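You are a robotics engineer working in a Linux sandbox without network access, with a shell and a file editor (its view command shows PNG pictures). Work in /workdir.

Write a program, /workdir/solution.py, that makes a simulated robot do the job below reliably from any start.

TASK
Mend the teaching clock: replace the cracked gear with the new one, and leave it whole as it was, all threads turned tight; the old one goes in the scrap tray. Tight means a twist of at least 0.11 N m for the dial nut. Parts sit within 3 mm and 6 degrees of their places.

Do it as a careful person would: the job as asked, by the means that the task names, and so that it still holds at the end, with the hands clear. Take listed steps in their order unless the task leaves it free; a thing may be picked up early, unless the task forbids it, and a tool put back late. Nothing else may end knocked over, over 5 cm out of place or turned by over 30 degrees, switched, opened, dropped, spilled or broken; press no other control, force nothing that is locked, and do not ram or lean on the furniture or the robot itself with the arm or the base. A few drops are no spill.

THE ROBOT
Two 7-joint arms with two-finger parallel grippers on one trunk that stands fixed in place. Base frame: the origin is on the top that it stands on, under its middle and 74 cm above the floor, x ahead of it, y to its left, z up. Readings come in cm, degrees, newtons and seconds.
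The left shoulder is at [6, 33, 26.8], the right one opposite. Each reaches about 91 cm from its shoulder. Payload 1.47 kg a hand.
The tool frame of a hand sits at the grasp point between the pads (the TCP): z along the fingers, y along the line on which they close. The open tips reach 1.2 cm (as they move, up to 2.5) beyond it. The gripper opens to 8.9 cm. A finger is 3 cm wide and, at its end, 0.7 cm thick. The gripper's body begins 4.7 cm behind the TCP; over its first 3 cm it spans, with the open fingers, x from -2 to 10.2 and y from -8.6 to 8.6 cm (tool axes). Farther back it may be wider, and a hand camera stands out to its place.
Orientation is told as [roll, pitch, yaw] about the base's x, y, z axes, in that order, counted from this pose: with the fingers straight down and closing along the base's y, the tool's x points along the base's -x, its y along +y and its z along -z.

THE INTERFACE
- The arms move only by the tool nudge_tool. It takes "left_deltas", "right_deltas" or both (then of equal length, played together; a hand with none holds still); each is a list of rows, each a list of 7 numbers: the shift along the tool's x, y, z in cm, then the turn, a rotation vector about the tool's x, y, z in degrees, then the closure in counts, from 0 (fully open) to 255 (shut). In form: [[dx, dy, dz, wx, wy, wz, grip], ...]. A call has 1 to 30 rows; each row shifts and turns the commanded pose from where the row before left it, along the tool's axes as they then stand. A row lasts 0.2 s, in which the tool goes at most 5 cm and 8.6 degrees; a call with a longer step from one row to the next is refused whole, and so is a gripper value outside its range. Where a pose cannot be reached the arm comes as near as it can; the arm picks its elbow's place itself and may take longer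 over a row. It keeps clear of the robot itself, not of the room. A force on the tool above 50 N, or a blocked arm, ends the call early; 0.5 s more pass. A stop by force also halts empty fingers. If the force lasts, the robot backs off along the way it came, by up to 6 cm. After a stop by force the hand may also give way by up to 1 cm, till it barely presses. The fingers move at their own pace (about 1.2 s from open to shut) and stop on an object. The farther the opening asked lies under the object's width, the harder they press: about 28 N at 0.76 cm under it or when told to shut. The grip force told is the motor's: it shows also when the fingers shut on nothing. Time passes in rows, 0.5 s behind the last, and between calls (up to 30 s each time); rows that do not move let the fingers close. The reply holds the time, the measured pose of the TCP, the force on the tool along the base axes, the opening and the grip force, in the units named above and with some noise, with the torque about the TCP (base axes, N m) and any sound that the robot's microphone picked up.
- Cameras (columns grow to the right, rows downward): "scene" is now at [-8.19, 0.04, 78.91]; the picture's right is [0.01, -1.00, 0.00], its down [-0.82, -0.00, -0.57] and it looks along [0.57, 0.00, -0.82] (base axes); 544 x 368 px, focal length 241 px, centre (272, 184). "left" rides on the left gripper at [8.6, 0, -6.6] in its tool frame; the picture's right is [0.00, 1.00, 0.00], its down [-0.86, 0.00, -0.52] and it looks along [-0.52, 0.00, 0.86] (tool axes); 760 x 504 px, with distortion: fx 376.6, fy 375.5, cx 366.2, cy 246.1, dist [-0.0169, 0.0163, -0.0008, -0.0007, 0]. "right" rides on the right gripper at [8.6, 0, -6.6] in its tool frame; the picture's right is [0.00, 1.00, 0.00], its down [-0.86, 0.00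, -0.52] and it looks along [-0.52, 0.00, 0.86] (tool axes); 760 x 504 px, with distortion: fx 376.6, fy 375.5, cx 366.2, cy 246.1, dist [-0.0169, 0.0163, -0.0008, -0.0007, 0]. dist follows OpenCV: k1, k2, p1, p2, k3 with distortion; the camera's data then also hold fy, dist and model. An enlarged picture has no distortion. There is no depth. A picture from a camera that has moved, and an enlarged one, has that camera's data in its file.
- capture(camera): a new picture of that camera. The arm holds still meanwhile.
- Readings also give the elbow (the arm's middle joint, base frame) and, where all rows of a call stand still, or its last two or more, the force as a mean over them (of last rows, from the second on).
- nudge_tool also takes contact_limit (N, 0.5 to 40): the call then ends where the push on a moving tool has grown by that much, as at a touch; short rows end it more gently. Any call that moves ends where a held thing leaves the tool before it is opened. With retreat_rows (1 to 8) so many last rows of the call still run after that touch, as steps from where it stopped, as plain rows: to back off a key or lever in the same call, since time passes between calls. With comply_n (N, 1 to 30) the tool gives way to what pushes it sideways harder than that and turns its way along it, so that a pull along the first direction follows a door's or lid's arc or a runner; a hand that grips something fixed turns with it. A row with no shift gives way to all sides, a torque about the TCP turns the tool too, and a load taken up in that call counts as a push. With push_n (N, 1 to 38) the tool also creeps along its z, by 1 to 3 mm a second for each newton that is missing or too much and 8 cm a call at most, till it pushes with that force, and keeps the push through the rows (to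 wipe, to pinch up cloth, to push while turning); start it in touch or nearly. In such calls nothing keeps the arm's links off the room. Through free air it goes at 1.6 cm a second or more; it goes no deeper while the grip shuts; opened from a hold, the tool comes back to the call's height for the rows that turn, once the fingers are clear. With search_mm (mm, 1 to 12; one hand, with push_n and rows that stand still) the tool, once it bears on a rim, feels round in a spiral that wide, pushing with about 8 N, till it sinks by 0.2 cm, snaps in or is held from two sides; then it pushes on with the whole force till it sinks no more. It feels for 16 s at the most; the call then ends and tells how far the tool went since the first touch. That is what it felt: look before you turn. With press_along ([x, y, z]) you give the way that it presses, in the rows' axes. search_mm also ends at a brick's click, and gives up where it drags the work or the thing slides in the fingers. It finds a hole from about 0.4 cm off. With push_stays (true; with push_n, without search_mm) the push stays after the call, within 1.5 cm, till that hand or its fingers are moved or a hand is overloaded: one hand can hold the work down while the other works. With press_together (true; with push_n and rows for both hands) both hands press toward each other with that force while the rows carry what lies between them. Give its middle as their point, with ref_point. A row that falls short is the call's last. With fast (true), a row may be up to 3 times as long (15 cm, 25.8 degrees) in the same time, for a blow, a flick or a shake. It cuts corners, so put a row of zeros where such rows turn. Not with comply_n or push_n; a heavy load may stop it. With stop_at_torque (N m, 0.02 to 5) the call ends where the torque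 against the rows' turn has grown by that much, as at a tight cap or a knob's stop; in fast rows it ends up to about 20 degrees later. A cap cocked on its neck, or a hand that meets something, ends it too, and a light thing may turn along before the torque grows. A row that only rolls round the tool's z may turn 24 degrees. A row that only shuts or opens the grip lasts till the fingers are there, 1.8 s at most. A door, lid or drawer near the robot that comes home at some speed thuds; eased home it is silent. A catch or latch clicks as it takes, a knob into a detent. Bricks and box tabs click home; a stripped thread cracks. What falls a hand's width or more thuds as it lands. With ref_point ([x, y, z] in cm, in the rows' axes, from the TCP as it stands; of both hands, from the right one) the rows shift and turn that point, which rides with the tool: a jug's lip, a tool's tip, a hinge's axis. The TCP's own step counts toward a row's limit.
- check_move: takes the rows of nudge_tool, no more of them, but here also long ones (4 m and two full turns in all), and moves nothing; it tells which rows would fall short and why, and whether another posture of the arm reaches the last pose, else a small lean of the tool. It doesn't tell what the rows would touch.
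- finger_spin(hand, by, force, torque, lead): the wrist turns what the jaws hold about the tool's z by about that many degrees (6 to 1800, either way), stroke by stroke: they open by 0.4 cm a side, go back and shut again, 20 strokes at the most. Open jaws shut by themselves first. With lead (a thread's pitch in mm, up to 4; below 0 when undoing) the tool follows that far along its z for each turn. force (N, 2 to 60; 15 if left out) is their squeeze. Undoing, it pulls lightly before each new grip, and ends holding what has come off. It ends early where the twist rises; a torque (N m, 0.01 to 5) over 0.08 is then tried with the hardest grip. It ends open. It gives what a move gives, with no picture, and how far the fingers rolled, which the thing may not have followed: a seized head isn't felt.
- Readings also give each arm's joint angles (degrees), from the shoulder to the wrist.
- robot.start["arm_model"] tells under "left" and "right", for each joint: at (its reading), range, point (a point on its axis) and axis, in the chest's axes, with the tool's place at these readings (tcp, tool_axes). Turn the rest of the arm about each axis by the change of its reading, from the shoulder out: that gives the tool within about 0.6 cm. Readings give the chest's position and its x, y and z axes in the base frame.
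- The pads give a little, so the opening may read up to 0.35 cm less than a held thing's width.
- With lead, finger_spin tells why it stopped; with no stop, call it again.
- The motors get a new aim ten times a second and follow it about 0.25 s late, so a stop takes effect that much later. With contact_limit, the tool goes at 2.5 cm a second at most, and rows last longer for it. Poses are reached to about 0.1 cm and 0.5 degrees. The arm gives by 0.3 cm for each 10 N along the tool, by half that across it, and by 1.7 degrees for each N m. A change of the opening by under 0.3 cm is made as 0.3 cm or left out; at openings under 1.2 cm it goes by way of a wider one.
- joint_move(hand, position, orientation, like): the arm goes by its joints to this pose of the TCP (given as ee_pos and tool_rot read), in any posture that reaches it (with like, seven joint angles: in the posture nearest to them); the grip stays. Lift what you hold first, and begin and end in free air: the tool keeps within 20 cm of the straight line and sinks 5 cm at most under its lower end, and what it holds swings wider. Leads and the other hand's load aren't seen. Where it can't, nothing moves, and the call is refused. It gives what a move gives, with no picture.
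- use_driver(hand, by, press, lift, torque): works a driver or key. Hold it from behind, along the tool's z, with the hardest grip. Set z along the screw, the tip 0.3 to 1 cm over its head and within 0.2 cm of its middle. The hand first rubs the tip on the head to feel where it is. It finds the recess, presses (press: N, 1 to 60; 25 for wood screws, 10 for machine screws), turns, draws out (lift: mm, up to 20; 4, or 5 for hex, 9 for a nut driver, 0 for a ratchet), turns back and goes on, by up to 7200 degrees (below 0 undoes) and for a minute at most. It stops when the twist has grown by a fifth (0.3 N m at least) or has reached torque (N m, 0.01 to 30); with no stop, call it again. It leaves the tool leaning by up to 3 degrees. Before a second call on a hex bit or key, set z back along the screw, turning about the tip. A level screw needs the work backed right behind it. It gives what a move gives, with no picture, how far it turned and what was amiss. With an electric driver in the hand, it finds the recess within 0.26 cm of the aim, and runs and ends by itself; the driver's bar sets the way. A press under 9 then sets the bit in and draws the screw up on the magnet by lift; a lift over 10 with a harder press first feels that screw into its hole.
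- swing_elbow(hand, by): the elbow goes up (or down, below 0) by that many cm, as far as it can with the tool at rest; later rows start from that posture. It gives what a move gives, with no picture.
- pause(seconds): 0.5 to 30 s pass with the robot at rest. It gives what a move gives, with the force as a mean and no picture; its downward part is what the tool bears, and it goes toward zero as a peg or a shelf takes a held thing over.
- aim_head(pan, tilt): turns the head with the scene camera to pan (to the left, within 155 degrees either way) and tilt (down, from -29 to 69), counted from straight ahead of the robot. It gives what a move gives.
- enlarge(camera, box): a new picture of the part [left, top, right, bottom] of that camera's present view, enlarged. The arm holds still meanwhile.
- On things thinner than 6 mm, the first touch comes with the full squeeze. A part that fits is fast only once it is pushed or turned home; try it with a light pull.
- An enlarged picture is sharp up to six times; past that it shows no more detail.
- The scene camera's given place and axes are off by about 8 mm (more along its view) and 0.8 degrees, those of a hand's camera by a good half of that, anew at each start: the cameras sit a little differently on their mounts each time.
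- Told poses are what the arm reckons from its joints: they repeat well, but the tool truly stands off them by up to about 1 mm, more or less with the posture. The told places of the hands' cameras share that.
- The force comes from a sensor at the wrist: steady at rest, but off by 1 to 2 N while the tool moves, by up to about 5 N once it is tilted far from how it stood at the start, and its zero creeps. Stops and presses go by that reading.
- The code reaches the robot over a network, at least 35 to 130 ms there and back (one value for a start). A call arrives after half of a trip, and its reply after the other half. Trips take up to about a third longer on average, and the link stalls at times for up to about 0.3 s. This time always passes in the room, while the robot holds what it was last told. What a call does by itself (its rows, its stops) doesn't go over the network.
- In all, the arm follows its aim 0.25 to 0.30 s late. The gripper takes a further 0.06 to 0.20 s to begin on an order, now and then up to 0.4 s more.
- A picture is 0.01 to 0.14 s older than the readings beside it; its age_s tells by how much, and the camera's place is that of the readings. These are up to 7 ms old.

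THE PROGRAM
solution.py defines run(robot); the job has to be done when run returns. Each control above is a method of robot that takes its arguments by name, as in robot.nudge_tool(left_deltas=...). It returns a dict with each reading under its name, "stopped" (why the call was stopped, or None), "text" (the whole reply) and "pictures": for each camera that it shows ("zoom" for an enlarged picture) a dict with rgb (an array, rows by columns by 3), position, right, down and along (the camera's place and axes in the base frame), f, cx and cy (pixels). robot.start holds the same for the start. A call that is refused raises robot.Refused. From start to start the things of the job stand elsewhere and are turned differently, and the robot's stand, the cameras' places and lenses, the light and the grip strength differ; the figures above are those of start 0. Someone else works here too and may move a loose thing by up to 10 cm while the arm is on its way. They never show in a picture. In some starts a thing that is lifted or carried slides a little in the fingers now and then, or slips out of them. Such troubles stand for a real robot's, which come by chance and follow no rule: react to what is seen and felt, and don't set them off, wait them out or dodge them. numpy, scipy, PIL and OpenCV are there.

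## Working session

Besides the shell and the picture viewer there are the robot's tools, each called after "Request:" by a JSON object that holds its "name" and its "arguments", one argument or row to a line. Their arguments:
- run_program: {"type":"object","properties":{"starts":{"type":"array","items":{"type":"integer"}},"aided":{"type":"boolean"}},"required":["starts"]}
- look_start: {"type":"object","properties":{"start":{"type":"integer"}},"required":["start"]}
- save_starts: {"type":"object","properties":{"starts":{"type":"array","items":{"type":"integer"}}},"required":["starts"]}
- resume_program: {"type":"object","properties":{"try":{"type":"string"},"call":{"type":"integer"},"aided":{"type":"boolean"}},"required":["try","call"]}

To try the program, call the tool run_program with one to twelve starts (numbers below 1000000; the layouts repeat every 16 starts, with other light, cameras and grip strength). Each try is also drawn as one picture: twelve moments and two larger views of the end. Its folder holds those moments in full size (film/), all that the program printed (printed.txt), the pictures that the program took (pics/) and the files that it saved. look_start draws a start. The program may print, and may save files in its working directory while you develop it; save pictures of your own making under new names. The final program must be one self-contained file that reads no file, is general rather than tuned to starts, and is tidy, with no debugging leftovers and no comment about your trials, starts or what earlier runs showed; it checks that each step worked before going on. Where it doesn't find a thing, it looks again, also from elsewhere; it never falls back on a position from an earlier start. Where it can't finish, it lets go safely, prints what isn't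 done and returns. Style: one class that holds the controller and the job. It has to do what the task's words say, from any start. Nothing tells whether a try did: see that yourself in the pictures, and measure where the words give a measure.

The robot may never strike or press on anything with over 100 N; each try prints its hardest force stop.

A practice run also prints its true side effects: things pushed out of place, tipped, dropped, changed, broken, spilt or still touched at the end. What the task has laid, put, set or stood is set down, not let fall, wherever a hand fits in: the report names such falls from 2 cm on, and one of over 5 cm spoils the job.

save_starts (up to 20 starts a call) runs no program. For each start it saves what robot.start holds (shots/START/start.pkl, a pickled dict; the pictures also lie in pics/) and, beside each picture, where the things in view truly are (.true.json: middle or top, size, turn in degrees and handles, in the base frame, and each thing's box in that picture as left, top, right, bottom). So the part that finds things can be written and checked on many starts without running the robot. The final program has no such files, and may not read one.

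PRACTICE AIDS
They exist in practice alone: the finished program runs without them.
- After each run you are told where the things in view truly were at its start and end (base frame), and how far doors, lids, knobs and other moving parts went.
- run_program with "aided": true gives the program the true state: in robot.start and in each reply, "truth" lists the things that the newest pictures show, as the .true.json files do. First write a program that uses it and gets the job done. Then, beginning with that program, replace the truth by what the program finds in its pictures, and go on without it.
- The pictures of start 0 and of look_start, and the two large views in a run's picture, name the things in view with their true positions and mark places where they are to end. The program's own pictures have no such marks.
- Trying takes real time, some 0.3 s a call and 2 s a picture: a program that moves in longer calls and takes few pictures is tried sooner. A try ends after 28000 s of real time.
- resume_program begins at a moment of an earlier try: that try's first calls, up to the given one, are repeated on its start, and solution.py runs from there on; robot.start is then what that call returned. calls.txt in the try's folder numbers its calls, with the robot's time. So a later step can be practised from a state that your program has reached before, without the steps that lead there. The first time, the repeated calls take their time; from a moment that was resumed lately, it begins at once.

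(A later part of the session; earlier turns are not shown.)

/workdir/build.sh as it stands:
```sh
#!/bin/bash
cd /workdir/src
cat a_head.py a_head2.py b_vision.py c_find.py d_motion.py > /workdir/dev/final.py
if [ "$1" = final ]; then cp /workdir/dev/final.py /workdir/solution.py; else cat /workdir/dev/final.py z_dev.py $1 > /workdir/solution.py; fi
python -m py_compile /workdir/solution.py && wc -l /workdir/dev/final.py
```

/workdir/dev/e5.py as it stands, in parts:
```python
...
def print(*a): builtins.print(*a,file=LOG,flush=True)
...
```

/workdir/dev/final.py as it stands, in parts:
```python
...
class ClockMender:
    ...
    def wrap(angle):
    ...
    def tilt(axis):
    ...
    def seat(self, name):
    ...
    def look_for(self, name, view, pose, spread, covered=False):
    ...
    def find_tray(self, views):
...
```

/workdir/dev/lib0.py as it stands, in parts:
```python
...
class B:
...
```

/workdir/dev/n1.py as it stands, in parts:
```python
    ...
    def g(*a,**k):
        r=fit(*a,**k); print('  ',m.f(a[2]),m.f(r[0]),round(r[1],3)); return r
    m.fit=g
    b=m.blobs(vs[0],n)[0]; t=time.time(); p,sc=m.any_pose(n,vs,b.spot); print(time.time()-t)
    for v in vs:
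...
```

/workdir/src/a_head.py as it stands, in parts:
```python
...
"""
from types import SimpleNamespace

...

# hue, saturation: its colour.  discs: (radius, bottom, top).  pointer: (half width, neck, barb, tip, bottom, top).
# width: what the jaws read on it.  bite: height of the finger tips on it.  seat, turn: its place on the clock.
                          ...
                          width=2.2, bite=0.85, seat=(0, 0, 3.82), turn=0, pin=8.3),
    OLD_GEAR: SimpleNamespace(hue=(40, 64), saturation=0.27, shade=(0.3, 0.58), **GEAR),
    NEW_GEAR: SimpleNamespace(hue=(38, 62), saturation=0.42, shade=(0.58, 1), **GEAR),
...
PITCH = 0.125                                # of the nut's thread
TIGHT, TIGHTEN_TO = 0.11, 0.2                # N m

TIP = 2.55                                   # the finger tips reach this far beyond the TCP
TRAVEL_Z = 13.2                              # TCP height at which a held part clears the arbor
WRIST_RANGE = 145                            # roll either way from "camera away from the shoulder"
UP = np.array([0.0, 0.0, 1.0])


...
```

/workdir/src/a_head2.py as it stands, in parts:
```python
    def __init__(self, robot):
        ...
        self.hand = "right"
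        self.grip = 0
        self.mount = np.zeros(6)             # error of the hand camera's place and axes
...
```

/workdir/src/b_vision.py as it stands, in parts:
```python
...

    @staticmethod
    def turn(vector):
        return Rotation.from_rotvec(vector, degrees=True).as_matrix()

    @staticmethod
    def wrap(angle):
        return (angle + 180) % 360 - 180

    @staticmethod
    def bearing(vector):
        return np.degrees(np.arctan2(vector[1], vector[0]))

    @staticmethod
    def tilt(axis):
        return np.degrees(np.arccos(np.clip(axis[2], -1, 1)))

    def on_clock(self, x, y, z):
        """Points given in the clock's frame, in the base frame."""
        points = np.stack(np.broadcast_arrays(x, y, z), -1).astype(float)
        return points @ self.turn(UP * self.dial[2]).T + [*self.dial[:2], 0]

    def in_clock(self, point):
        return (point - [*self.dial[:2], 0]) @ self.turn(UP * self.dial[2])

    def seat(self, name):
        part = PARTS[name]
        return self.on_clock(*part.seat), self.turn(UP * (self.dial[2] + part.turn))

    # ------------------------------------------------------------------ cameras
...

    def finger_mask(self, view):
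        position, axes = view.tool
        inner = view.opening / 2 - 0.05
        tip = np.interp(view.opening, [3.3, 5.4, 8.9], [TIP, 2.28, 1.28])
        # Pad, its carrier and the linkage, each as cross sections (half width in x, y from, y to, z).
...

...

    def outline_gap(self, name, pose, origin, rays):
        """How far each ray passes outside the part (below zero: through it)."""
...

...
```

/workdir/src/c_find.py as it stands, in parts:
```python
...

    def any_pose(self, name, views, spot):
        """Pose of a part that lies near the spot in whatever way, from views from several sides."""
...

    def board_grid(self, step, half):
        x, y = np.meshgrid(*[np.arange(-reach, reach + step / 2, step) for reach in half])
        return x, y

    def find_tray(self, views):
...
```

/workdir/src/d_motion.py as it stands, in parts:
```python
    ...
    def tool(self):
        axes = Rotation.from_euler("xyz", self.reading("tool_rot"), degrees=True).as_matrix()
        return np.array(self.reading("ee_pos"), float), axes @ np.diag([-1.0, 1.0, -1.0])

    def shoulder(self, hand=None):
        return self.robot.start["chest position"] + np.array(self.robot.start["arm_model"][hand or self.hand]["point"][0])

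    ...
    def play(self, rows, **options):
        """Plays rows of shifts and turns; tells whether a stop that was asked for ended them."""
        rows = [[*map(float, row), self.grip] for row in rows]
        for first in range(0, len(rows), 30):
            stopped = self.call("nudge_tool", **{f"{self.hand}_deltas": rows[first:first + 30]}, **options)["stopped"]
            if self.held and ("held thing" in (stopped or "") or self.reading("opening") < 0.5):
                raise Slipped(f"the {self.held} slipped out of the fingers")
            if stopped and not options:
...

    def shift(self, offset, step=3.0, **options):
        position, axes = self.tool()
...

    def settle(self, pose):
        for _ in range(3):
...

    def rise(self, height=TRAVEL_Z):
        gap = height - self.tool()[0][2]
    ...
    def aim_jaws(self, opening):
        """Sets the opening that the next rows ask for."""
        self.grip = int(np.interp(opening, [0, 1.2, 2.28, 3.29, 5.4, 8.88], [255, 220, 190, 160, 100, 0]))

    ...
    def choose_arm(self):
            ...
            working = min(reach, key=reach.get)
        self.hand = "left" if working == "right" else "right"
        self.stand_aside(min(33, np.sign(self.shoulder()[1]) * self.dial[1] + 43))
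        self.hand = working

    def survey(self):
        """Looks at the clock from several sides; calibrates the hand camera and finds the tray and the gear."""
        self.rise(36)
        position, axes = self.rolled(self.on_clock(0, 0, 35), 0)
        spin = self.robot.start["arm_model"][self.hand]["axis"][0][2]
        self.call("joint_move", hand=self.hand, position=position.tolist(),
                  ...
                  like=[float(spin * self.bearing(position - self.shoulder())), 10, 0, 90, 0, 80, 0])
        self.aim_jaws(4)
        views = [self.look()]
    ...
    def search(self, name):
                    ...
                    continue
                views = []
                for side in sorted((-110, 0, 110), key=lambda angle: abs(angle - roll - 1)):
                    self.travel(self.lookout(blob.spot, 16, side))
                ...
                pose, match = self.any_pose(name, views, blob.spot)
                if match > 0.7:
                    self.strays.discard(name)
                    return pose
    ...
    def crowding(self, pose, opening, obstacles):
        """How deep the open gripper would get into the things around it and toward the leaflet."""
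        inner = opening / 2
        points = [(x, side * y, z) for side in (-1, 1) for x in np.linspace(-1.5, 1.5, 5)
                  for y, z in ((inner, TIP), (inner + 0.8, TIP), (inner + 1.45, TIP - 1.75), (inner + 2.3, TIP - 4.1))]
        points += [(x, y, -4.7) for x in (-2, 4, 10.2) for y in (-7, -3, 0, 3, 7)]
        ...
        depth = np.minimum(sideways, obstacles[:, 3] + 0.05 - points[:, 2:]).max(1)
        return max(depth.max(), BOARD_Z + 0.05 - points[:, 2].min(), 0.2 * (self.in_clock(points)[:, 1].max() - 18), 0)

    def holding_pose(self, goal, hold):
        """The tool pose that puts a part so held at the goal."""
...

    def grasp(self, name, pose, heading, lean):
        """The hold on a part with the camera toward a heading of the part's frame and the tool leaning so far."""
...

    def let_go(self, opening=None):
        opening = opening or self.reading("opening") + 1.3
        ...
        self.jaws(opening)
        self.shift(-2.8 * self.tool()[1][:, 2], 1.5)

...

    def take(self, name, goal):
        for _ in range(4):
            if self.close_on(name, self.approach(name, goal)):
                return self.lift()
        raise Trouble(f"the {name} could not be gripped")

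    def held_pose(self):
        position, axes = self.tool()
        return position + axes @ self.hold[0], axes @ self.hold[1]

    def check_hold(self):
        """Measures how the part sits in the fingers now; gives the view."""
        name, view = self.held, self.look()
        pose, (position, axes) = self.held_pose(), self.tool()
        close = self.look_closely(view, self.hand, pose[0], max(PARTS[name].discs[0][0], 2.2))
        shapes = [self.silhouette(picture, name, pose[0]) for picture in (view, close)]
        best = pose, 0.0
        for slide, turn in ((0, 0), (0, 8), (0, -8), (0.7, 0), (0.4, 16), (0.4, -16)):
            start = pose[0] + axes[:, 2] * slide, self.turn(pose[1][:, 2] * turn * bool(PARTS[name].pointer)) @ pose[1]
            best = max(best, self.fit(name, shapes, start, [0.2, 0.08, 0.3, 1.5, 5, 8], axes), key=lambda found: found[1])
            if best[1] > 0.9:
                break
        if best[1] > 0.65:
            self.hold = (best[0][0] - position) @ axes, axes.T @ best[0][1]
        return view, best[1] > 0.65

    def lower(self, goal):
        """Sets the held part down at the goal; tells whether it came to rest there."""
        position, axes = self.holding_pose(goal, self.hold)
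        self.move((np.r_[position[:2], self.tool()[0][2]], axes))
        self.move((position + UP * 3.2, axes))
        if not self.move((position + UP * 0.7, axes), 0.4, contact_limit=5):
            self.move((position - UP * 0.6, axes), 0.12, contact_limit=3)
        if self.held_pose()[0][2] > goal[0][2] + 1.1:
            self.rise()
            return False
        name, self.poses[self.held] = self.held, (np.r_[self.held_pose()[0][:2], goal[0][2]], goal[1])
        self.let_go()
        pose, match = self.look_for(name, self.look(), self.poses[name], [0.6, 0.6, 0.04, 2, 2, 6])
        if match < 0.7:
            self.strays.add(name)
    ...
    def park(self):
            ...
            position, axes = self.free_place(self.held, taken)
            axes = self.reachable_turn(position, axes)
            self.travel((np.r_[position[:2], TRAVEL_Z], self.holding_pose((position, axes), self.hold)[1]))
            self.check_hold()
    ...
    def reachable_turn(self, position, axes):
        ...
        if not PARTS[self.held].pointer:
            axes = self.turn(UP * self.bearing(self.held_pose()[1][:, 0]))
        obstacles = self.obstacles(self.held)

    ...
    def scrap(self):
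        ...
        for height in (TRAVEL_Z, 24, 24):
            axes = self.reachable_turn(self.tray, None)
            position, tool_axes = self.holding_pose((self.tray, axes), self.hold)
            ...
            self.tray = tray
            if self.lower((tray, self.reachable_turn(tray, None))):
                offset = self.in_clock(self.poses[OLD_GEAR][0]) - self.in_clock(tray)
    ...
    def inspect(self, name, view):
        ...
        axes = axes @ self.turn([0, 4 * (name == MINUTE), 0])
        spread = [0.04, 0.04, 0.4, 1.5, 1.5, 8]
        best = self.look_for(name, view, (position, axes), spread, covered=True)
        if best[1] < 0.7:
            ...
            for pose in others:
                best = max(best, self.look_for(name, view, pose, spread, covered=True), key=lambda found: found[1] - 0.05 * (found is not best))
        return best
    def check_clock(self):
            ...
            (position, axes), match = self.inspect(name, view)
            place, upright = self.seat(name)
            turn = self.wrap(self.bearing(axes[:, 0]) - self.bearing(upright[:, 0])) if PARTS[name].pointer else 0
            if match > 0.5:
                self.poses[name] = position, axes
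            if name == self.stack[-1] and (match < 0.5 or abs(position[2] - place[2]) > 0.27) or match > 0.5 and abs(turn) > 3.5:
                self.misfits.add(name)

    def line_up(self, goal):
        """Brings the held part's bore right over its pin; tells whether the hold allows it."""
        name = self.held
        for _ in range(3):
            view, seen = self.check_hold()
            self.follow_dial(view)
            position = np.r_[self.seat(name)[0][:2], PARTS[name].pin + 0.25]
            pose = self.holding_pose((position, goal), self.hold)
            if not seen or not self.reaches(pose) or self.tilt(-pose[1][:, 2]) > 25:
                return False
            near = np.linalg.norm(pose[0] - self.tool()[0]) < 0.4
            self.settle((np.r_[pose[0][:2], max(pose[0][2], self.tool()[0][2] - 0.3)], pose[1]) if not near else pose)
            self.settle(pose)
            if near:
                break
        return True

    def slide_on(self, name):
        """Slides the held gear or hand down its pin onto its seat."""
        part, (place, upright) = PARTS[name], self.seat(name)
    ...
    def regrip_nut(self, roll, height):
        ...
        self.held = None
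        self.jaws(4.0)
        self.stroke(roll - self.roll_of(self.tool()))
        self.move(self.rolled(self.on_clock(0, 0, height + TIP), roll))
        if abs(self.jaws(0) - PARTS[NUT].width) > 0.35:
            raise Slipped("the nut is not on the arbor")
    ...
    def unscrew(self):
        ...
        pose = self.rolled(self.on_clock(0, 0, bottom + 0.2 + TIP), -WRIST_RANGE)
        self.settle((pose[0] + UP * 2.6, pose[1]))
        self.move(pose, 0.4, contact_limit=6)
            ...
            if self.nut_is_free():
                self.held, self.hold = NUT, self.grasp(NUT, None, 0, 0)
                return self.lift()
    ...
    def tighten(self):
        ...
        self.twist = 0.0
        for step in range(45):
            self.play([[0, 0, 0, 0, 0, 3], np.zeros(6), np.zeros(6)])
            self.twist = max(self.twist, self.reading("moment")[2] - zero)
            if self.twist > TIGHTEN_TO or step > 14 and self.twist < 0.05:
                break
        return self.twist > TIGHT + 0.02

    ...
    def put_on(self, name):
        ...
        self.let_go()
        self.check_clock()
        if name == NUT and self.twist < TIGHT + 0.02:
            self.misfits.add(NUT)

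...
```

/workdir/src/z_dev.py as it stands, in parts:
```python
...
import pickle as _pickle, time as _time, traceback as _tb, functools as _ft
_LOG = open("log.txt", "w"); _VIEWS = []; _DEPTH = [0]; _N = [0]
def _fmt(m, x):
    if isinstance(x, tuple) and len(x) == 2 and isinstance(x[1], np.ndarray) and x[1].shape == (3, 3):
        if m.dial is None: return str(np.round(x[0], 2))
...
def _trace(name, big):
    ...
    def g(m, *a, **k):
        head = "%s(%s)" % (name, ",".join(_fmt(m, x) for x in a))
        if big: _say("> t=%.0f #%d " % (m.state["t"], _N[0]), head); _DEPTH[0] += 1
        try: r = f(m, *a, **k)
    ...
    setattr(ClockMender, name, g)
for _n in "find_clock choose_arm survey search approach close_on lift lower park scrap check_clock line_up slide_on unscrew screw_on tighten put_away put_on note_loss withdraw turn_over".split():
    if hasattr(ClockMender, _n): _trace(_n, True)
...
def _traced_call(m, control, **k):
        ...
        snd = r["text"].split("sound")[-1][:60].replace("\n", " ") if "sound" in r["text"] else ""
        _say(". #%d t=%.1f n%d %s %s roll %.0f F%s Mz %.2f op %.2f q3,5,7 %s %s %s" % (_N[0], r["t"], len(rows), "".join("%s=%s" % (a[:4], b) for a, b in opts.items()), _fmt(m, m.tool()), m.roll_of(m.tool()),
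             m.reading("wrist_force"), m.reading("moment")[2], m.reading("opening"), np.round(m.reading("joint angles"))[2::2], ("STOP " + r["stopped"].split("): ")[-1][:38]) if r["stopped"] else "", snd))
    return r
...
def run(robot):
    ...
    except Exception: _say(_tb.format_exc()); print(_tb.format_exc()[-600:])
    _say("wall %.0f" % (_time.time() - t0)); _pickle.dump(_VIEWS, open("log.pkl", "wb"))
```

View /workdir/pics/a.png

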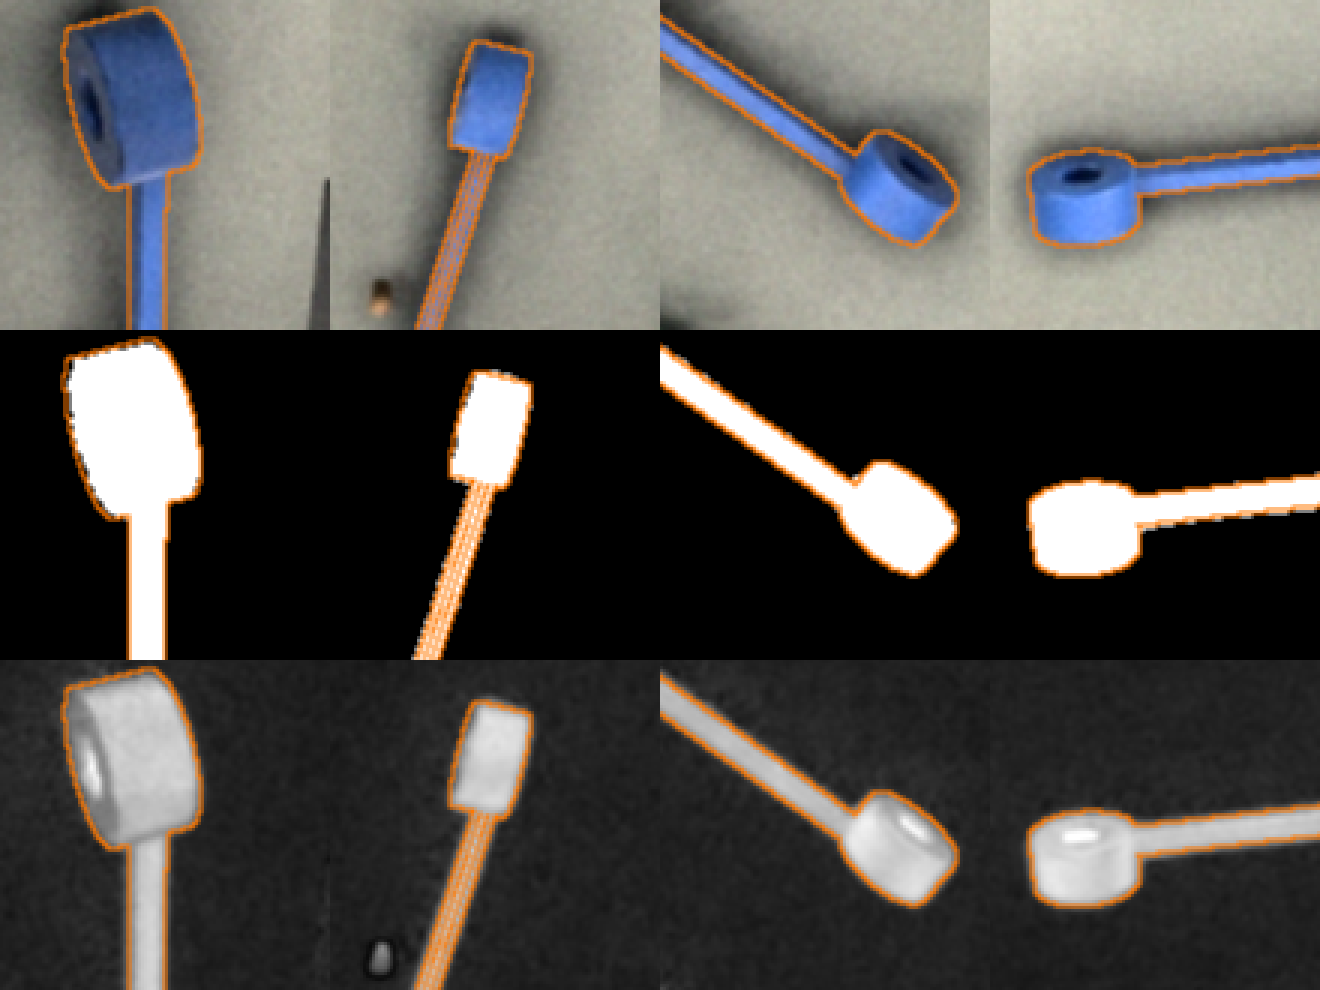

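```bash
cd /workdir/src; cp -r ../src ../src_v1; python - <<'E'
import re
def sub(f,a,b,end=None):
    s=open(f).read(); i=s.index(a); assert s.count(a)==1,(f,a,s.count(a))
    j=i+len(a) if end is None else s.index(end,i+1)
    open(f,'w').write(s[:i]+b+s[j:])
sub('a_head.py','# hue, saturation:','''# hue, saturation, shade: its colour.  discs: (radius, bottom, top).
# pointer: (half width, neck, barb, tip, bottom, top).
# grips: (width, height of the finger tips on it) from its top and from its underside.
# handle: (x, z) of the other hand's finger tips when that takes it by its flat end.
# seat, turn: its place on the clock.  pin: height of the top of the pin that it slides over.
GEAR = dict(discs=[(3.24, 0.05, 0.45), (0.95, 0, 2.1)], pointer=None, grips=[(1.6, 0.8), (6.4, 1.05)],
            handle=(1.8, 0.25), seat=(0, -4.2, 2.8), turn=0, pin=4.4)
PARTS = {
    NUT: SimpleNamespace(hue=(25, 56), saturation=0.45, shade=(0.55, 1), discs=[(1.37, 0, 1.17)], pointer=None,
                         grips=[(2.7, 0.2)], seat=(0, 0, 7.2), turn=0, pin=8.3),
    MINUTE: SimpleNamespace(hue=(205, 250), saturation=0.33, shade=(0.4, 1), discs=[(1.08, 0, 1.07)],
                            pointer=(0.3, 7.58, 0.61, 9.18, 0.12, 0.44), grips=[(2.2, 0.15), (2.2, 0.87)],
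                            handle=(6.2, 0.28), seat=(0, 0, 5.98), turn=90, pin=8.3),
    HOUR: SimpleNamespace(hue=(338, 374), saturation=0.33, shade=(0.4, 1), discs=[(3.44, 0.03, 0.47), (1.1, 0, 2.1)],
                          pointer=(0.45, 4.6, 0.82, 6.21, 1.27, 1.57), grips=[(2.2, 0.75), (6.8, 1.05)],
                          handle=(3.9, 1.42), seat=(0, 0, 3.82), turn=0, pin=8.3),
''',end='    OLD_GEAR:')
sub('a_head.py','TIP = 2.55                                   # the finger tips reach this far beyond the TCP','TIP = 2.55                                   # the nearly shut finger tips reach this far beyond the TCP')
sub('a_head2.py','self.grip = 0','self.grip = {"left": 0, "right": 0}')
sub('b_vision.py','        tip = np.interp(view.opening, [3.3, 5.4, 8.9], [TIP, 2.28, 1.28])','        tip = self.finger_tip(view.opening)')
sub('b_vision.py','    def finger_mask(','''    @staticmethod
    def finger_tip(opening):
        return np.interp(opening, [3.3, 5.4, 8.9], [TIP, 2.28, 1.28])

    def finger_mask(''')
sub('b_vision.py','    def on_clock(','''    @staticmethod
    def unit(vector):
        return vector / (np.linalg.norm(vector, axis=-1, keepdims=True) + 1e-9)

    def on_clock(''')
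sub('b_vision.py','    def outline_gap(','''    @staticmethod
    @cache
    def solids(name):
        """The corners of the convex pieces that make up a part."""
        part, angles = PARTS[name], np.linspace(0, 2 * np.pi, 40, endpoint=False)
        prisms = [(1.002 * radius * np.c_[np.cos(angles), np.sin(angles)], *ends) for radius, *ends in part.discs]
        if part.pointer:
            half, neck, barb, tip, *ends = part.pointer
            prisms.append(([(0, -half), (0, half), (neck + 0.5, -half), (neck + 0.5, half)], *ends))
            prisms.append(([(neck, -barb), (neck, barb), (tip, 0)], *ends))
        return [np.array([(x, y, z) for x, y in outline for z in ends]) for outline, *ends in prisms]

    def outline_gap(self, name, pose, origin, rays):
        """How far each ray passes outside the part (below zero: through it)."""
        ahead = self.unit(pose[0] - origin)
        right = self.unit(np.cross(ahead, np.eye(3)[abs(ahead).argmin()]))
        plane = np.c_[right, np.cross(ahead, right)]
        spots, gaps = rays @ plane / np.maximum(rays @ ahead, 1e-3)[:, None], []
        for corners in self.solids(name):
            corners = pose[0] + corners @ pose[1].T - origin
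            depth = np.maximum(corners @ ahead, 1e-3)
            flat = corners @ plane / depth[:, None]
            hull = flat[cv2.convexHull(flat.astype(np.float32), returnPoints=False)[:, 0]]
            normals = self.unit((np.roll(hull, -1, 0) - hull)[:, ::-1] * [1e3, -1e3])
            gaps.append((spots @ normals.T - (hull * normals).sum(1)).max(1) * depth.mean())
        return np.min(gaps, 0)

''',end='    @staticmethod\n    def sharpen')
sub('a_head.py','from types import','from functools import cache\nfrom types import')
sub('c_find.py','    def any_pose(','''    def any_pose(self, name, sightings):
        """Pose of a part that lies in whatever way, from (view, enlarged view, blob) seen from several sides."""
        part, (views, close_views, blobs) = PARTS[name], zip(*sightings)
        middle = self.crossing(views, [blob.middle for blob in blobs])
        shapes = [self.silhouette(view, name, middle) for view in close_views]
        if part.pointer:
            tips = [self.crossing(views, [blob.far for blob in blobs])]
            tips += [self.on_plane(view, blob.far, middle[2]) for view, blob in zip(views, blobs)]
            lines = []
            for line in self.unit(tips - middle):
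                if all(line @ other < 0.97 for other in lines):
                    lines.append(line)
        else:
            lines = [self.turn(UP * angle)[:, 0] for angle in (0, 60, 120)]
        results = []
        for number, line in enumerate(lines):
            level = self.turn(UP * self.bearing(line)) @ self.turn([0, -np.degrees(np.arcsin(line[2])), 0])
            for roll in (0, 180, 35, -35, 145, -145, 90, -90):
                if number == 0 or part.pointer or roll % 180:
                    axes = level @ self.turn([roll, 0, 0])
                    start = middle - axes[:, 2] * part.discs[0][2] / 2, axes
                    results.append(self.fit(name, shapes, start, [1, 1, 1, 25, 25, 25], covered=True))

        def merit(result):
            (position, axes), match = result
            gaps = np.concatenate([abs(self.outline_gap(name, result[0], shape.origin, shape.edge)) for shape in shapes])
            lowest = (position + np.concatenate(self.solids(name)) @ axes.T)[:, 2].min()
            return match + np.exp(-gaps / 0.06).mean() - 0.3 * max(self.floor(position) - 0.2 - lowest, 0)

        (position, axes), match = max(results, key=merit)
        if name == NUT and axes[2, 2] < 0:
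            position, axes = position + axes[:, 2] * part.discs[0][2], axes @ self.turn([180, 0, 0])
        return (position, axes), match

    def floor(self, point):
        """Height of the table, the board or the dial under a point."""
        local = abs(self.in_clock(point)[:2])
        return FACE_Z if np.hypot(*local) < DIAL_RADIUS - 3.5 else BOARD_Z * (local < BOARD_HALF - 3).all()

''',end='    def board_grid')
sub('c_find.py','''    def board_grid(self, step, half):
        x, y = np.meshgrid(*[np.arange(-reach, reach + step / 2, step) for reach in half])
        return x, y
''','''    @staticmethod
    def board_grid(step, half):
        return np.meshgrid(*[np.arange(-reach, reach + step / 2, step) for reach in half])
''')
E
cd ..; ./build.sh; cd dev; export OMP_NUM_THREADS=1; python - <<'E'
s=open('n1.py').read().replace("b=m.blobs(vs[0],n)[0]; t=time.time(); p,sc=m.any_pose(n,vs,b.spot); print(time.time()-t)","t=time.time(); p,sc=m.any_pose(n,[(v,v,m.blobs(v,n)[0]) for v in vs]); print(time.time()-t,m.f(p),sc)").replace("print('  ',m.f(a[2]),m.f(r[0]),round(r[1],3))","print('  ',m.f(r[0]),round(r[1],3),np.exp(-np.concatenate([abs(m.outline_gap(n,r[0],h.origin,h.edge)) for h in a[1]])/.06).mean().round(3))")
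open('n1.py','w').write(s)
E
python n1.py
```

```text
1222 /workdir/dev/final.py
{'name': 'minute hand', 'centre': [57.7, 9.5, 1.1], 'size': [10.3, 2.2, 1.1], 'yaw': 155.0, 'tilt': 176, 'foot_top_z': [0.2, 2.1]}
   <20.11 0.80 0.98|3 -1.4 114> 0.832 0.502
   <20.13 0.85 1.97|-177 3.8 114> 0.834 0.61
   <20.11 0.80 0.97|3 -1.9 114> 0.829 0.507
   <20.11 0.81 0.96|3 -2.1 114> 0.827 0.51
   <20.13 0.85 1.97|-177 3.8 114> 0.834 0.61
   <20.13 0.85 1.97|-177 3.8 114> 0.834 0.61
   <19.89 0.63 1.71|77 4.4 114> 0.602 0.383
   <20.35 0.85 1.64|-101 2.6 114> 0.591 0.38
2.024308919906616 <20.13 0.85 1.97|-177 3.8 114> 0.833743463549677
{'name': 'minute hand', 'centre': [68.6, -17.7, 1.1], 'size': [10.3, 2.2, 1.1], 'yaw': 86.0, 'tilt': 176, 'foot_top_z': [0.2, 2.1]}
   <17.25 0.14 0.98|-3 0.8 87> 0.837 0.544
   <17.20 0.24 1.91|-180 3.9 87> 0.849 0.685
   <16.93 0.20 1.24|41 1.9 86> 0.811 0.508
   <17.26 0.14 0.99|-4 0.8 87> 0.835 0.545
   <17.20 0.24 1.91|180 3.9 87> 0.849 0.686
   <17.20 0.24 1.91|-180 3.9 87> 0.85 0.685
   <16.87 0.28 1.95|109 3.9 87> 0.636 0.413
   <17.54 0.20 1.33|-67 3.1 87> 0.654 0.445
2.142198324203491 <17.20 0.24 1.91|180 3.9 87> 0.8488821257169612
{'name': 'minute hand', 'centre': [53.4, 18.2, 1.6], 'size': [10.3, 2.2, 1.1], 'yaw': 145.0, 'tilt': 90, 'foot_top_z': [0.2, 3.1]}
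   <17.65 -0.16 1.81|35 4.0 95> 0.76 0.418
   <17.88 0.02 2.45|-172 5.8 96> 0.749 0.333
   <17.78 -0.11 1.55|37 3.1 96> 0.787 0.457
   <18.44 -0.08 1.38|-51 6.5 96> 0.506 0.292
   <17.67 -0.08 2.19|127 4.4 96> 0.821 0.505
   <17.89 0.02 2.44|-172 5.6 96> 0.747 0.333
   <17.59 -0.12 1.88|91 3.4 96> 0.822 0.741
   <18.64 0.00 1.80|-88 3.5 100> 0.675 0.356
2.266105890274048 <17.59 -0.12 1.88|91 3.4 96> 0.8216175359032502
```

```bash
cd /workdir/src; cat > ../dev/ed.py <<'E'
def sub(f,a,b,end=None):
    f='/workdir/src/'+f; s=open(f).read(); assert s.count(a)==1,(f,a,s.count(a)); i=s.index(a)
    j=i+len(a) if end is None else s.index(end,i+1)
    open(f,'w').write(s[:i]+b+s[j:])
E
PYTHONPATH=../dev python - <<'E'
from ed import sub
D='d_motion.py'
sub(D,'    def shoulder(self','''    def other_hand(self):
        return "left" if self.hand == "right" else "right"

    def shoulder(self''')
sub(D,'self.grip] for row','self.grip[self.hand]] for row')
sub(D,'''            if self.held and ("held thing" in (stopped or "") or self.reading("opening") < 0.5):
                raise Slipped(f"the {self.held} slipped out of the fingers")''','''            if "held thing" in (stopped or "") or self.held and self.reading("opening") < 0.5:
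                raise Slipped("a part slipped out of the fingers")''')
sub(D,'    def shift(self','''    def swing_to(self, pose, like=None):
        """Goes to a pose through free air by the joints; unless told otherwise with the elbow up."""
        spin = self.robot.start["arm_model"][self.hand]["axis"][0][2]
        like = like or [float(spin * self.bearing(pose[0] - self.shoulder())), 10, 0, 90, 0, 80, 0]
        angles = Rotation.from_matrix(pose[1] @ FINGERS_DOWN).as_euler("xyz", degrees=True)
        self.call("joint_move", hand=self.hand, position=pose[0].tolist(), orientation=angles.tolist(), like=like)

    def shift(self''')
sub(D,'axes @ np.diag([-1.0, 1.0, -1.0])\n\n    def other','axes @ FINGERS_DOWN\n\n    def other')
sub('a_head.py','UP = np.array([0.0, 0.0, 1.0])','UP = np.array([0.0, 0.0, 1.0])\nFINGERS_DOWN = np.diag([-1.0, 1.0, -1.0])    # the tool\'s axes at roll, pitch and yaw zero')
sub(D,'''        position, axes = self.rolled(self.on_clock(0, 0, 35), 0)
''','''        self.swing_to(self.rolled(self.on_clock(0, 0, 35), 0))
''',end='        self.aim_jaws(4)')
sub(D,'    def settle(self','''    def settle(self, pose, within):
        """Goes to a pose until the point just beyond the finger tips lies that near its aim."""
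        for _ in range(5):
            position, axes = self.tool()
            miss = (position - pose[0] + 3 * (axes - pose[1])[:, 2]) @ pose[1]
            if np.linalg.norm(miss * [1, 1, 0.2]) < within and np.allclose(axes, pose[1], atol=0.016):
                return
            self.move(pose)

''',end='    def rise(')
sub(D,'self.grip = int(','self.grip[self.hand] = int(')
sub(D,'''        self.hand = "left" if working == "right" else "right"
''','''        self.hand = working
        self.hand = self.other_hand()
''')
sub(D,'''                views = []
                for side in sorted''','''                sightings = []
                for side in sorted((-110, 0, 110), key=lambda angle: abs(angle - roll - 1)):
                    self.travel(self.lookout(blob.spot, 15, side))
                    view = self.look()
                    near = [other for other in self.blobs(view, name) if np.linalg.norm(other.spot - blob.spot) < 4]
                    if near:
                        middle = (near[0].spot + self.on_plane(view, near[0].far, near[0].spot[2])) / 2
                        sightings.append((view, self.look_closely(view, self.hand, middle, 7), near[0]))
                pose, match = self.any_pose(name, sightings) if len(sightings) > 1 else (None, 0)
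''',end='                if match > 0.7:\n                    self.strays.discard')
sub(D,'''        inner = opening / 2
        points = [(x, side * y, z) for side in (-1, 1) for x in np.linspace(-1.5, 1.5, 5)
                  for y, z in ((inner, TIP), (inner + 0.8, TIP), (inner + 1.45, TIP - 1.75), (inner + 2.3, TIP - 4.1))]''','''        inner, tip = opening / 2, self.finger_tip(opening - 1.4)
        points = [(x, side * y, z) for side in (-1, 1) for x in np.linspace(-1.5, 1.5, 5)
                  for y, z in ((inner, tip), (inner + 0.8, tip), (inner + 1.45, tip - 1.75), (inner + 2.3, tip - 4.1))]''')
sub(D,'''max(depth.max(), BOARD_Z + 0.05 - points[:, 2].min(), 0.2''','''max(depth.max(), self.floor(pose[0]) * 0 + BOARD_Z + 0.05 - points[:, 2].min(), 0.2''')
sub(D,'''        return max(depth.max(), self.floor(pose[0]) * 0''','''        local = self.in_clock(points)
        ground = BOARD_Z * (abs(local[:, :2]) < BOARD_HALF + 1).all(1) + 0.05
        return max(depth.max(), (ground - points[:, 2]).max(), 0.2 * (local[:, 1].max() - 18), 0)

''',end='    def holding_pose')
sub(D,'    def grasp(self','''    def grasp(self, name, heading, lean=0, overturned=False):
        """The hold on a part with the camera toward a heading of the part's frame and the tool leaning so far."""
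        width, height = PARTS[name].grips[overturned]
        side = self.turn([180 * overturned, 0, 0])
        axes = side @ self.facing(heading) @ self.turn([0, lean, 0])
        tips = UP * height + side[:, 2] * 1.5 * abs(np.sin(np.radians(lean)))
        return (axes[:, 2] * self.finger_tip(width) - tips) @ axes, axes.T

    @staticmethod
    def is_overturned(hold):
        return bool(hold[1][2, 2] > 0)

    def grip_width(self, name, hold):
        return PARTS[name].grips[self.is_overturned(hold)][0]

    def plan_grasp(self, name, pose, goal):
        """The hold that is clear and within reach here and, if it can be, at the goal."""
        part, obstacles, choices = PARTS[name], self.obstacles(name), []
        overturned = bool(pose[1][2, 2] < 0)
        for heading in (0, 180, -15, 15, 165, 195) if part.pointer else range(0, 360, 15):
            for lean in (0, -6, 6, -12, 12, -20, 20):
                hold = self.grasp(name, heading, lean, overturned)
                opening, here = self.grip_width(name, hold) + 1.4, self.holding_pose(pose, hold)
                cost = (abs(lean) + 60 * self.crowding(here, opening, obstacles)
                        + abs(self.roll_of(here) - self.roll_of(self.tool())) / 100)
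                if part.pointer:
                    cost += 8 * (heading % 180 > 0) + (40 * (heading < 90) if overturned else 4 * (heading > 90))
                if not overturned:
                    there = self.holding_pose(goal, hold)
                    cost += 20 * self.crowding(there, opening, obstacles) + 50 * (not self.reaches(there))
                if self.reaches(here):
                    choices.append((cost, hold))
        if not choices:
            raise Trouble(f"the {name} lies out of reach")
        return min(choices, key=lambda choice: choice[0])[1]

    def approach(self, name, goal):
        """Hovers over the part and looks at it; gives the hold planned for it."""
        for _ in range(7):
            if name in self.strays:
                self.poses[name] = self.search(name)
            pose = self.poses[name]
            if 55 < self.tilt(pose[1][:, 2]) < 125:
                self.tip_over(name)
                continue
            hold = self.plan_grasp(name, pose, goal)
            position, axes = self.holding_pose(pose, hold)
            self.aim_jaws(self.grip_width(name, hold) + 1.4)
            self.travel((position - axes[:, 2] * 2.8, axes))
            view = self.look()
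            if name in self.stack:
                self.follow_dial(view)
                found, match = self.inspect(name, view)
            else:
                found, match = self.look_for(name, view, pose, LYING, covered=True)
            if match > (0.45 if name in self.stack else 0.7):
                self.poses[name] = found
                if np.linalg.norm(found[0] - pose[0]) < 1 and found[1][:, 0] @ pose[1][:, 0] > 0.9:
                    return hold
            else:
                self.strays.add(name)
        raise Trouble(f"the {name} could not be approached")

    def tip_over(self, name):
        """Pushes a part that stands on its rim over onto its underside."""
        (position, axes), (radius, _, height) = self.poses[name], PARTS[name].discs[0]
        obstacles, choices = self.obstacles(name), []
        for sign in (1, -1) if name == NUT else (1,):
            way = self.unit(-sign * axes[:, 2] * [1, 1, 0])
            start = position + axes[:, 2] * height / 2 - way * (height / 2 + 1.7) + UP * (0.6 * radius + TIP)
            for heading in (90, -90):
                pose = start, self.facing(self.bearing(way) + heading)
                choices.append((self.crowding(pose, 0, obstacles) + abs(self.roll_of(pose)) / 500, pose, way))
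        _, pose, way = min(choices, key=lambda choice: choice[0])
        self.aim_jaws(0)
        self.travel((pose[0] + UP * 3, pose[1]))
        self.move(pose, 0.4, contact_limit=4)
        self.shift(way * (1.4 + 0.7 * radius), 0.2, contact_limit=4)
        self.shift(-way * 0.5)
        self.rise()
        self.strays.add(name)

    def close_on(self, name, hold):
        """Goes down around the part and shuts the jaws; tells whether they hold it."""
        pose, width = self.holding_pose(self.poses[name], hold), self.grip_width(name, hold)
        self.settle((pose[0] - pose[1][:, 2] * 2.4, pose[1]), 0.12)
        self.move(pose, 0.4, contact_limit=5)
        if np.linalg.norm(self.tool()[0] - pose[0]) < 0.4 and abs(self.jaws(0) - width) < 0.35:
            position, axes = self.tool()
            self.held, self.hold = name, ((self.poses[name][0] - position) @ axes * [1, 0, 1], hold[1])
            return True
        self.let_go(width + 1.4)
        return False

''',end='    def let_go(')
sub('a_head.py','TIP = 2.55','''LYING = [0.6, 0.6, 0.04, 2, 2, 6]            # how far a part that lies at rest may be off its known pose
SEATED = [0.04, 0.04, 0.4, 1.5, 1.5, 8]      # and one that sits on its pin

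TIP = 2.55''')
sub(D,'self.poses[name], [0.6, 0.6, 0.04, 2, 2, 6])','self.poses[name], LYING)')
sub(D,'''        spread = [0.04, 0.04, 0.4, 1.5, 1.5, 8]
        best = self.look_for(name, view, (position, axes), spread, covered=True)''','''        best = self.look_for(name, view, (position, axes), SEATED, covered=True)''')
sub(D,'''                best = max(best, self.look_for(name, view, pose, spread, covered=True), key=lambda found: found[1] - 0.05 * (found is not best))''','''                found = self.look_for(name, view, pose, SEATED, covered=True)
                best = found if found[1] > best[1] + 0.05 else best''')
sub(D,'    def take(self','''    def take(self, name, goal):
        """Picks a part up so that it is held upright."""
        for _ in range(4):
            if self.close_on(name, self.approach(name, goal)):
                self.lift()
                if self.is_overturned(self.hold):
                    self.turn_over()
                return
        raise Trouble(f"the {name} could not be gripped")

    def turn_over(self):
        """Rights the held part: the other hand takes it by its flat end, rolls it over and hands it back."""
        name, part, worker, helper = self.held, PARTS[self.held], self.hand, self.other_hand()
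        if not part.pointer:
            self.hold = self.hold[0], self.hold[1] @ self.turn(UP * self.bearing(-self.hold[1][0]))
        x, y, _ = self.in_clock(np.array([48.0, 0, 0]))
        spot = self.on_clock(x, min(y, 0), 16)
        # The two tools lean toward each other, with the part's flat end pointing at the helper.
        offered = spot, self.facing(self.bearing((self.shoulder(helper) - spot) * [1, 2.5, 0])) @ self.turn([0, 45, 0])
        axes = np.array([[0, 0, -1], [1, 0, 0], [0, -1, 0.0]])
        pinch = -np.array([part.handle[0] + TIP, 0, part.handle[1]]) @ axes, axes.T
        position, axes = self.holding_pose(offered, self.hold)
        self.travel((position + UP * 2, self.facing(self.bearing(axes[:, 1]) + 90)))
        self.move((position, axes))
        self.check_hold()
        position, axes = self.holding_pose(self.held_pose(), pinch)
        self.held, self.hand = None, helper
        self.strays.add(name)
        home, posture, carrying = self.tool(), self.reading("joint angles"), False
        try:
            self.swing_to((position - axes[:, 2] * 6 + UP * 15, axes))
            self.aim_jaws(2.6)
            self.move((position - axes[:, 2] * 5, axes))
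            self.settle((position - axes[:, 2] * 4, axes), 0.12)
            if self.move((position, axes), 0.4, contact_limit=5) or self.jaws(0) > 0.8:
                raise Slipped(f"the other hand could not take the {name}")
            self.hand, carrying = worker, True
            self.let_go(back=6)
            self.hand = helper
            self.stroke(-180 * np.sign(axes[2, 1]), 15)
            position, axes = self.tool()
            self.poses[name], self.hand = (position + axes @ pinch[0], axes @ pinch[1]), worker
            hold = self.grasp(name, 180 * (self.hold[1][0, 0] < 0))
            self.aim_jaws(self.grip_width(name, hold) + 1.4)
            for _ in range(3):
                position, axes = self.holding_pose(self.poses[name], hold)
                self.move((position - axes[:, 2] * 3, axes))
                self.poses[name], match = self.look_for(name, self.look(), self.poses[name], [0.2, 0.2, 0.2, 2, 2, 2])
                if match > 0.45 and self.close_on(name, hold):
                    self.strays.discard(name)
                    carrying = False
                    break
            else:
                raise Slipped(f"the {name} could not be taken back")
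        except Slipped:
            self.held = None if carrying else name
            raise
        finally:
            self.dismiss_helper(helper, home, posture, carrying)
        position, axes = self.tool()
        self.move((position + UP * 2, self.facing(self.bearing(axes[:, 1]) + 90)))

    def dismiss_helper(self, helper, home, posture, carrying):
        """Takes the other hand back to where it waits; a part that it still has is first lowered until it bears."""
        self.hand, held, self.held = helper, self.held, None
        if carrying and self.reading("opening") > 0.05:
            self.shift(-self.tool()[1][:, 2] * 4)
            self.shift(UP * (4 - self.tool()[0][2]), 0.4, contact_limit=3)
        self.let_go(2.6, back=6)
        self.rise(40)
        self.swing_to(home, posture)
        self.hand, self.held = self.other_hand(), held

''',end='    def held_pose(')
sub(D,'''    def let_go(self, opening=None):''','''    def let_go(self, opening=None, back=2.8):''')
sub(D,'self.shift(-2.8 * self.tool()','self.shift(-back * self.tool()')
sub(D,'''            self.settle((np.r_[pose[0][:2], max(pose[0][2], self.tool()[0][2] - 0.3)], pose[1]) if not near else pose)
            self.settle(pose)
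            if near:
                break
''','''            if near:
                self.settle(pose, 0.04)
                break
            self.settle((np.r_[pose[0][:2], max(pose[0][2], self.tool()[0][2] - 0.3)], pose[1]), 0.2)
            self.move(pose)
''')
sub(D,'abs(self.jaws(0) - PARTS[NUT].width) > 0.35','abs(self.jaws(0) - PARTS[NUT].grips[0][0]) > 0.35')
sub(D,'self.settle((pose[0] + UP * 2.6, pose[1]))','self.settle((pose[0] + UP * 2.6, pose[1]), 0.12)')
sub(D,'self.grasp(NUT, None, 0, 0)','self.grasp(NUT, 0)')
sub(D,'''        for step in range(45):
            self.play([[0, 0, 0, 0, 0, 3], np.zeros(6), np.zeros(6)])
            self.twist = max(self.twist, self.reading("moment")[2] - zero)
            if self.twist > TIGHTEN_TO or step > 14 and self.twist < 0.05:
                break
''','''        for step in range(60):
            self.play([[0, 0, 0, 0, 0, 3 if self.twist < 0.1 else 1.5], np.zeros(6), np.zeros(6)])
            self.twist = self.reading("moment")[2] - zero
            if self.twist > TIGHTEN_TO or step > 30 and self.twist < 0.05:
                break
''')
sub('a_head.py','TIGHT, TIGHTEN_TO = 0.11, 0.2 ','TIGHT, TIGHTEN_TO = 0.11, 0.19')
sub(D,'''            turn = self.wrap(self.bearing(axes[:, 0]) - self.bearing(upright[:, 0])) if PARTS[name].pointer else 0
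            if match > 0.5:
                self.poses[name] = position, axes
            if name == self.stack[-1] and (match < 0.5 or abs(position[2] - place[2]) > 0.27) or match > 0.5 and abs(turn) > 3.5:
                self.misfits.add(name)
''','''            if match > 0.5:
                self.poses[name] = position, axes
            if name == self.stack[-1] and (match < 0.5 or abs(position[2] - place[2]) > 0.27) or abs(self.askew(name)) > 5:
                self.misfits.add(name)

    def askew(self, name):
        """By how much a hand on the clock points off its place."""
        turn = self.bearing(self.poses[name][1][:, 0]) - self.bearing(self.seat(name)[1][:, 0])
        return self.wrap(turn) if PARTS[name].pointer else 0

    def true_up(self, name):
        """Turns the hand that was just put on until it points right."""
        for _ in range(4):
            if abs(self.askew(name)) < 2.2 or not self.close_on(name, self.approach(name, self.seat(name))):
                return
            position, axes = self.held_pose()
            self.move(self.holding_pose((position, self.turn(-UP * self.askew(name)) @ axes), self.hold))
            self.let_go()
            self.misfits.discard(name)
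            self.check_clock()
''')
sub(D,'''            place, upright = self.seat(name)
            if match > 0.5:''','''            place = self.seat(name)[0]
            if match > 0.5:''')
sub(D,'''        self.check_clock()
        if name == NUT''','''        self.check_clock()
        self.true_up(name)
        if name == NUT''')
sub(D,'''        self.jaws(4.0)

    def withdraw''','''        self.jaws(max(4.0, self.reading("opening") + 1.3))

    def withdraw''')
Z='z_dev.py'
sub(Z,'withdraw turn_over"','withdraw turn_over tip_over true_up dismiss_helper"')
sub(Z,'''        if big: _say("> t''','''        if name in ("put_away", "put_on", "note_loss"): _STATES[_N[0]] = _pickle.dumps({a: b for a, b in m.__dict__.items() if a not in ("robot", "state")})
        if big: _say("> t''')
sub(Z,'_VIEWS = [];','_STATES = {}; _VIEWS = [];')
sub(Z,'''_pickle.dump(_VIEWS, open("log.pkl", "wb"))''','''_pickle.dump(_VIEWS, open("log.pkl", "wb")); _pickle.dump(_STATES, open("states.pkl", "wb"))''')
sub(Z,'''    if isinstance(x, tuple) and len(x) == 2 and''','''    if isinstance(x, tuple) and len(x) == 2 and isinstance(x[1], np.ndarray) and x[1].shape == (3, 3) and np.linalg.norm(x[0]) < 6: return "hold" + str(np.round(x[0], 2)) + str(np.round(Rotation.from_matrix(x[1]).as_euler("xyz", degrees=True)))
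    if isinstance(x, tuple) and len(x) == 2 and''')
sub(Z,'''q3,5,7 %s %s %s"''','''q%s %s %s"''')
sub(Z,'''np.round(m.reading("joint angles"))[2::2]''','''h[0] + ",".join("%.0f" % q for q in m.reading("joint angles"))''')
E
cd ..; ./build.sh; grep -n "\.width\|\.bite" src/*.py; python - <<'E'
import numpy as np
a=np.array([[0, 0, -1], [1, 0, 0], [0, -1, 0.0]]); print(np.linalg.det(a), a[:,0],a[:,1],a[:,2])
E
```

```text
1357 /workdir/dev/final.py
1.0 [0. 1. 0.] [ 0.  0. -1.] [-1.  0.  0.]
```

```bash
cd /workdir/src; PYTHONPATH=../dev python - <<'E'
from ed import sub
D='d_motion.py'
sub('a_head.py','from functools','from contextlib import contextmanager\nfrom functools')
sub(D,'    def shoulder(self','''    @contextmanager
    def helper(self):
        """Lets the other hand work for a while."""
        held, self.held, self.hand = self.held, None, self.other_hand()
        try:
            yield
        finally:
            self.held, self.hand = held, self.other_hand()

    def shoulder(self''')
sub(D,'''        self.hand = working
        self.hand = self.other_hand()
''','''        self.hand = working
        with self.helper():
            self.stand_aside(min(33, np.sign(self.shoulder()[1]) * self.dial[1] + 43))

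''',end='    def survey')
sub(D,'    def take(self','''    def take(self, name, goal):
        """Picks a part up so that it is held upright."""
        for _ in range(4):
            if self.close_on(name, self.approach(name, goal)):
                self.lift()
                if self.is_overturned(self.hold):
                    self.turn_over()
                if not self.is_overturned(self.hold):
                    return
                self.park()
        raise Trouble(f"the {name} could not be gripped")

    def offer(self):
        """Leans the hand so that the held part's flat end points up toward the other arm."""
        if not PARTS[self.held].pointer:
            self.hold = self.hold[0], self.hold[1] @ self.turn(UP * self.bearing(-self.hold[1][0]))
        x, y, _ = self.in_clock(np.array([48.0, 0, 0]))
        spot = self.on_clock(x, min(y, 0), 16)
        heading = self.bearing((self.shoulder(self.other_hand()) - spot) * [1, 2.5, 0])
        position, axes = self.holding_pose((spot, self.facing(heading) @ self.turn([0, 45, 0])), self.hold)
        self.travel((position + UP * 2, self.facing(self.bearing(axes[:, 1]) + 90)))
        self.move((position, axes))
        self.check_hold()

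    def pinch(self, pose):
        """Brings the fingers around a flat end that is held out; tells whether they shut on it."""
        position, axes = pose
        self.swing_to((position - axes[:, 2] * 6 + UP * 15, axes))
        self.aim_jaws(2.6)
        self.move((position - axes[:, 2] * 5, axes))
        self.settle((position - axes[:, 2] * 4, axes), 0.12)
        return not self.move(pose, 0.4, contact_limit=5) and self.jaws(0) < 0.8

    def take_back(self, name):
        hold = self.grasp(name, 180 * (self.hold[1][0, 0] < 0))
        self.aim_jaws(self.grip_width(name, hold) + 1.4)
        for _ in range(3):
            position, axes = self.holding_pose(self.poses[name], hold)
            self.move((position - axes[:, 2] * 3, axes))
            self.poses[name], match = self.look_for(name, self.look(), self.poses[name], [0.2, 0.2, 0.2, 2, 2, 2])
            if match > 0.45 and self.close_on(name, hold):
                return
        self.shift(-self.tool()[1][:, 2] * 8)
        with self.helper():
            self.shift(UP * (4 - self.tool()[0][2]), 0.4, contact_limit=3)
        raise Slipped(f"the {name} could not be taken back")

    def turn_over(self):
        """Rights the held part: the other hand takes it by its flat end, rolls it over and hands it back."""
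        name, (x, z) = self.held, PARTS[self.held].handle
        axes = np.array([[0, 0, -1], [1, 0, 0], [0, -1, 0]])
        hold = -np.array([x + TIP, 0, z]) @ axes, axes.T
        self.offer()
        pose = self.holding_pose(self.held_pose(), hold)
        with self.helper():
            home = self.tool(), self.reading("joint angles")
        try:
            with self.helper():
                taken = self.pinch(pose)
            if taken:
                self.strays.add(name)
                self.let_go(back=6)
                with self.helper():
                    self.stroke(-180, 15)
                    position, axes = self.tool()
                self.poses[name] = position + axes @ hold[0], axes @ hold[1]
                self.take_back(name)
                self.strays.discard(name)
        finally:
            with self.helper():
                self.let_go(2.6, back=6)
                self.rise(40)
                self.swing_to(*home)
        position, axes = self.tool()
        self.move((position + UP * 2, self.facing(self.bearing(axes[:, 1]) + 90)))

''',end='    def held_pose(')
sub(D,'''            axes = self.reachable_turn(position, axes)
''','''            if self.is_overturned(self.hold):
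                position, axes = position + UP * PARTS[self.held].discs[-1][2], axes @ self.turn([180, 0, 0])
            axes = self.reachable_turn(position, axes)
''')
sub(D,'''            axes = self.turn(UP * self.bearing(self.held_pose()[1][:, 0]))
''','''            axes = self.turn(UP * (self.bearing(self.held_pose()[1][:, 0]) - self.bearing(axes[:, 0]))) @ axes
''')
sub(D,'self.reachable_turn(self.tray, None)','self.reachable_turn(self.tray, np.eye(3))')
sub(D,'self.reachable_turn(tray, None)','self.reachable_turn(tray, np.eye(3))')
sub('z_dev.py','dismiss_helper"','offer pinch take_back"')
E
cd ../dev; export OMP_NUM_THREADS=1; cat > mk_state.py <<'E'
from n0 import *
for run,last in (('011_start2',35),('011_start8',34),('011_start0',48)):
    m=V(run); vs=[m.v(i) for i in (2,3,4,5)]; m.v(last); 
    for v in vs: v.hidden=m.finger_mask(v)
    m.tray=m.find_tray(vs); m.map_board(vs); m.stack=[S.NEW_GEAR,S.HOUR]; m.scrapped=True
    m.poses={n:m.seat(n) for n in m.stack}
    nut={'2':(35.3,-25.5),'8':(35.7,-11.3),'0':(35.8,-18.2)}[run[-1]]
    m.poses[S.NUT]=np.r_[nut,.8],np.eye(3); m.poses[S.OLD_GEAR]=m.tray,np.eye(3); m.poses[S.MINUTE]=m.on_clock(16,1,.8),np.eye(3); m.strays={S.MINUTE}
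    m.grip={'left':0,'right':0}; m.grip[m.hand]=140
    d={a:b for a,b in m.__dict__.items() if a not in('robot','state','L','_t','_o')}
    pickle.dump(d,open(f'state_{run[-1]}.pkl','wb'))
E
python mk_state.py; cat > res.py <<'E'

def restore(robot, state, layout):
    first = _pickle.load(open(f"/workdir/shots/{layout}/start.pkl", "rb"))
    for key in ("arm_model", "chest position"): robot.start.setdefault(key, first[key])
    m = ClockMender(robot); m.__dict__.update(state)
    m.find_clock = m.choose_arm = m.survey = lambda: None
    return m
E
cat res.py - > x1.py <<'E'
def dev_main(robot):
    y = robot.start["right_ee_pos"][1]; s = 2 if robot.start["t"] > 275 and robot.start["t"] < 300 else 8 if robot.start["t"] < 275 else 0
    restore(robot, _pickle.load(open(f"/workdir/dev/state_{s}.pkl", "rb")), s).mend()
E
cd ..; ./build.sh /workdir/dev/x1.py
```

```text
1371 /workdir/dev/final.py
```

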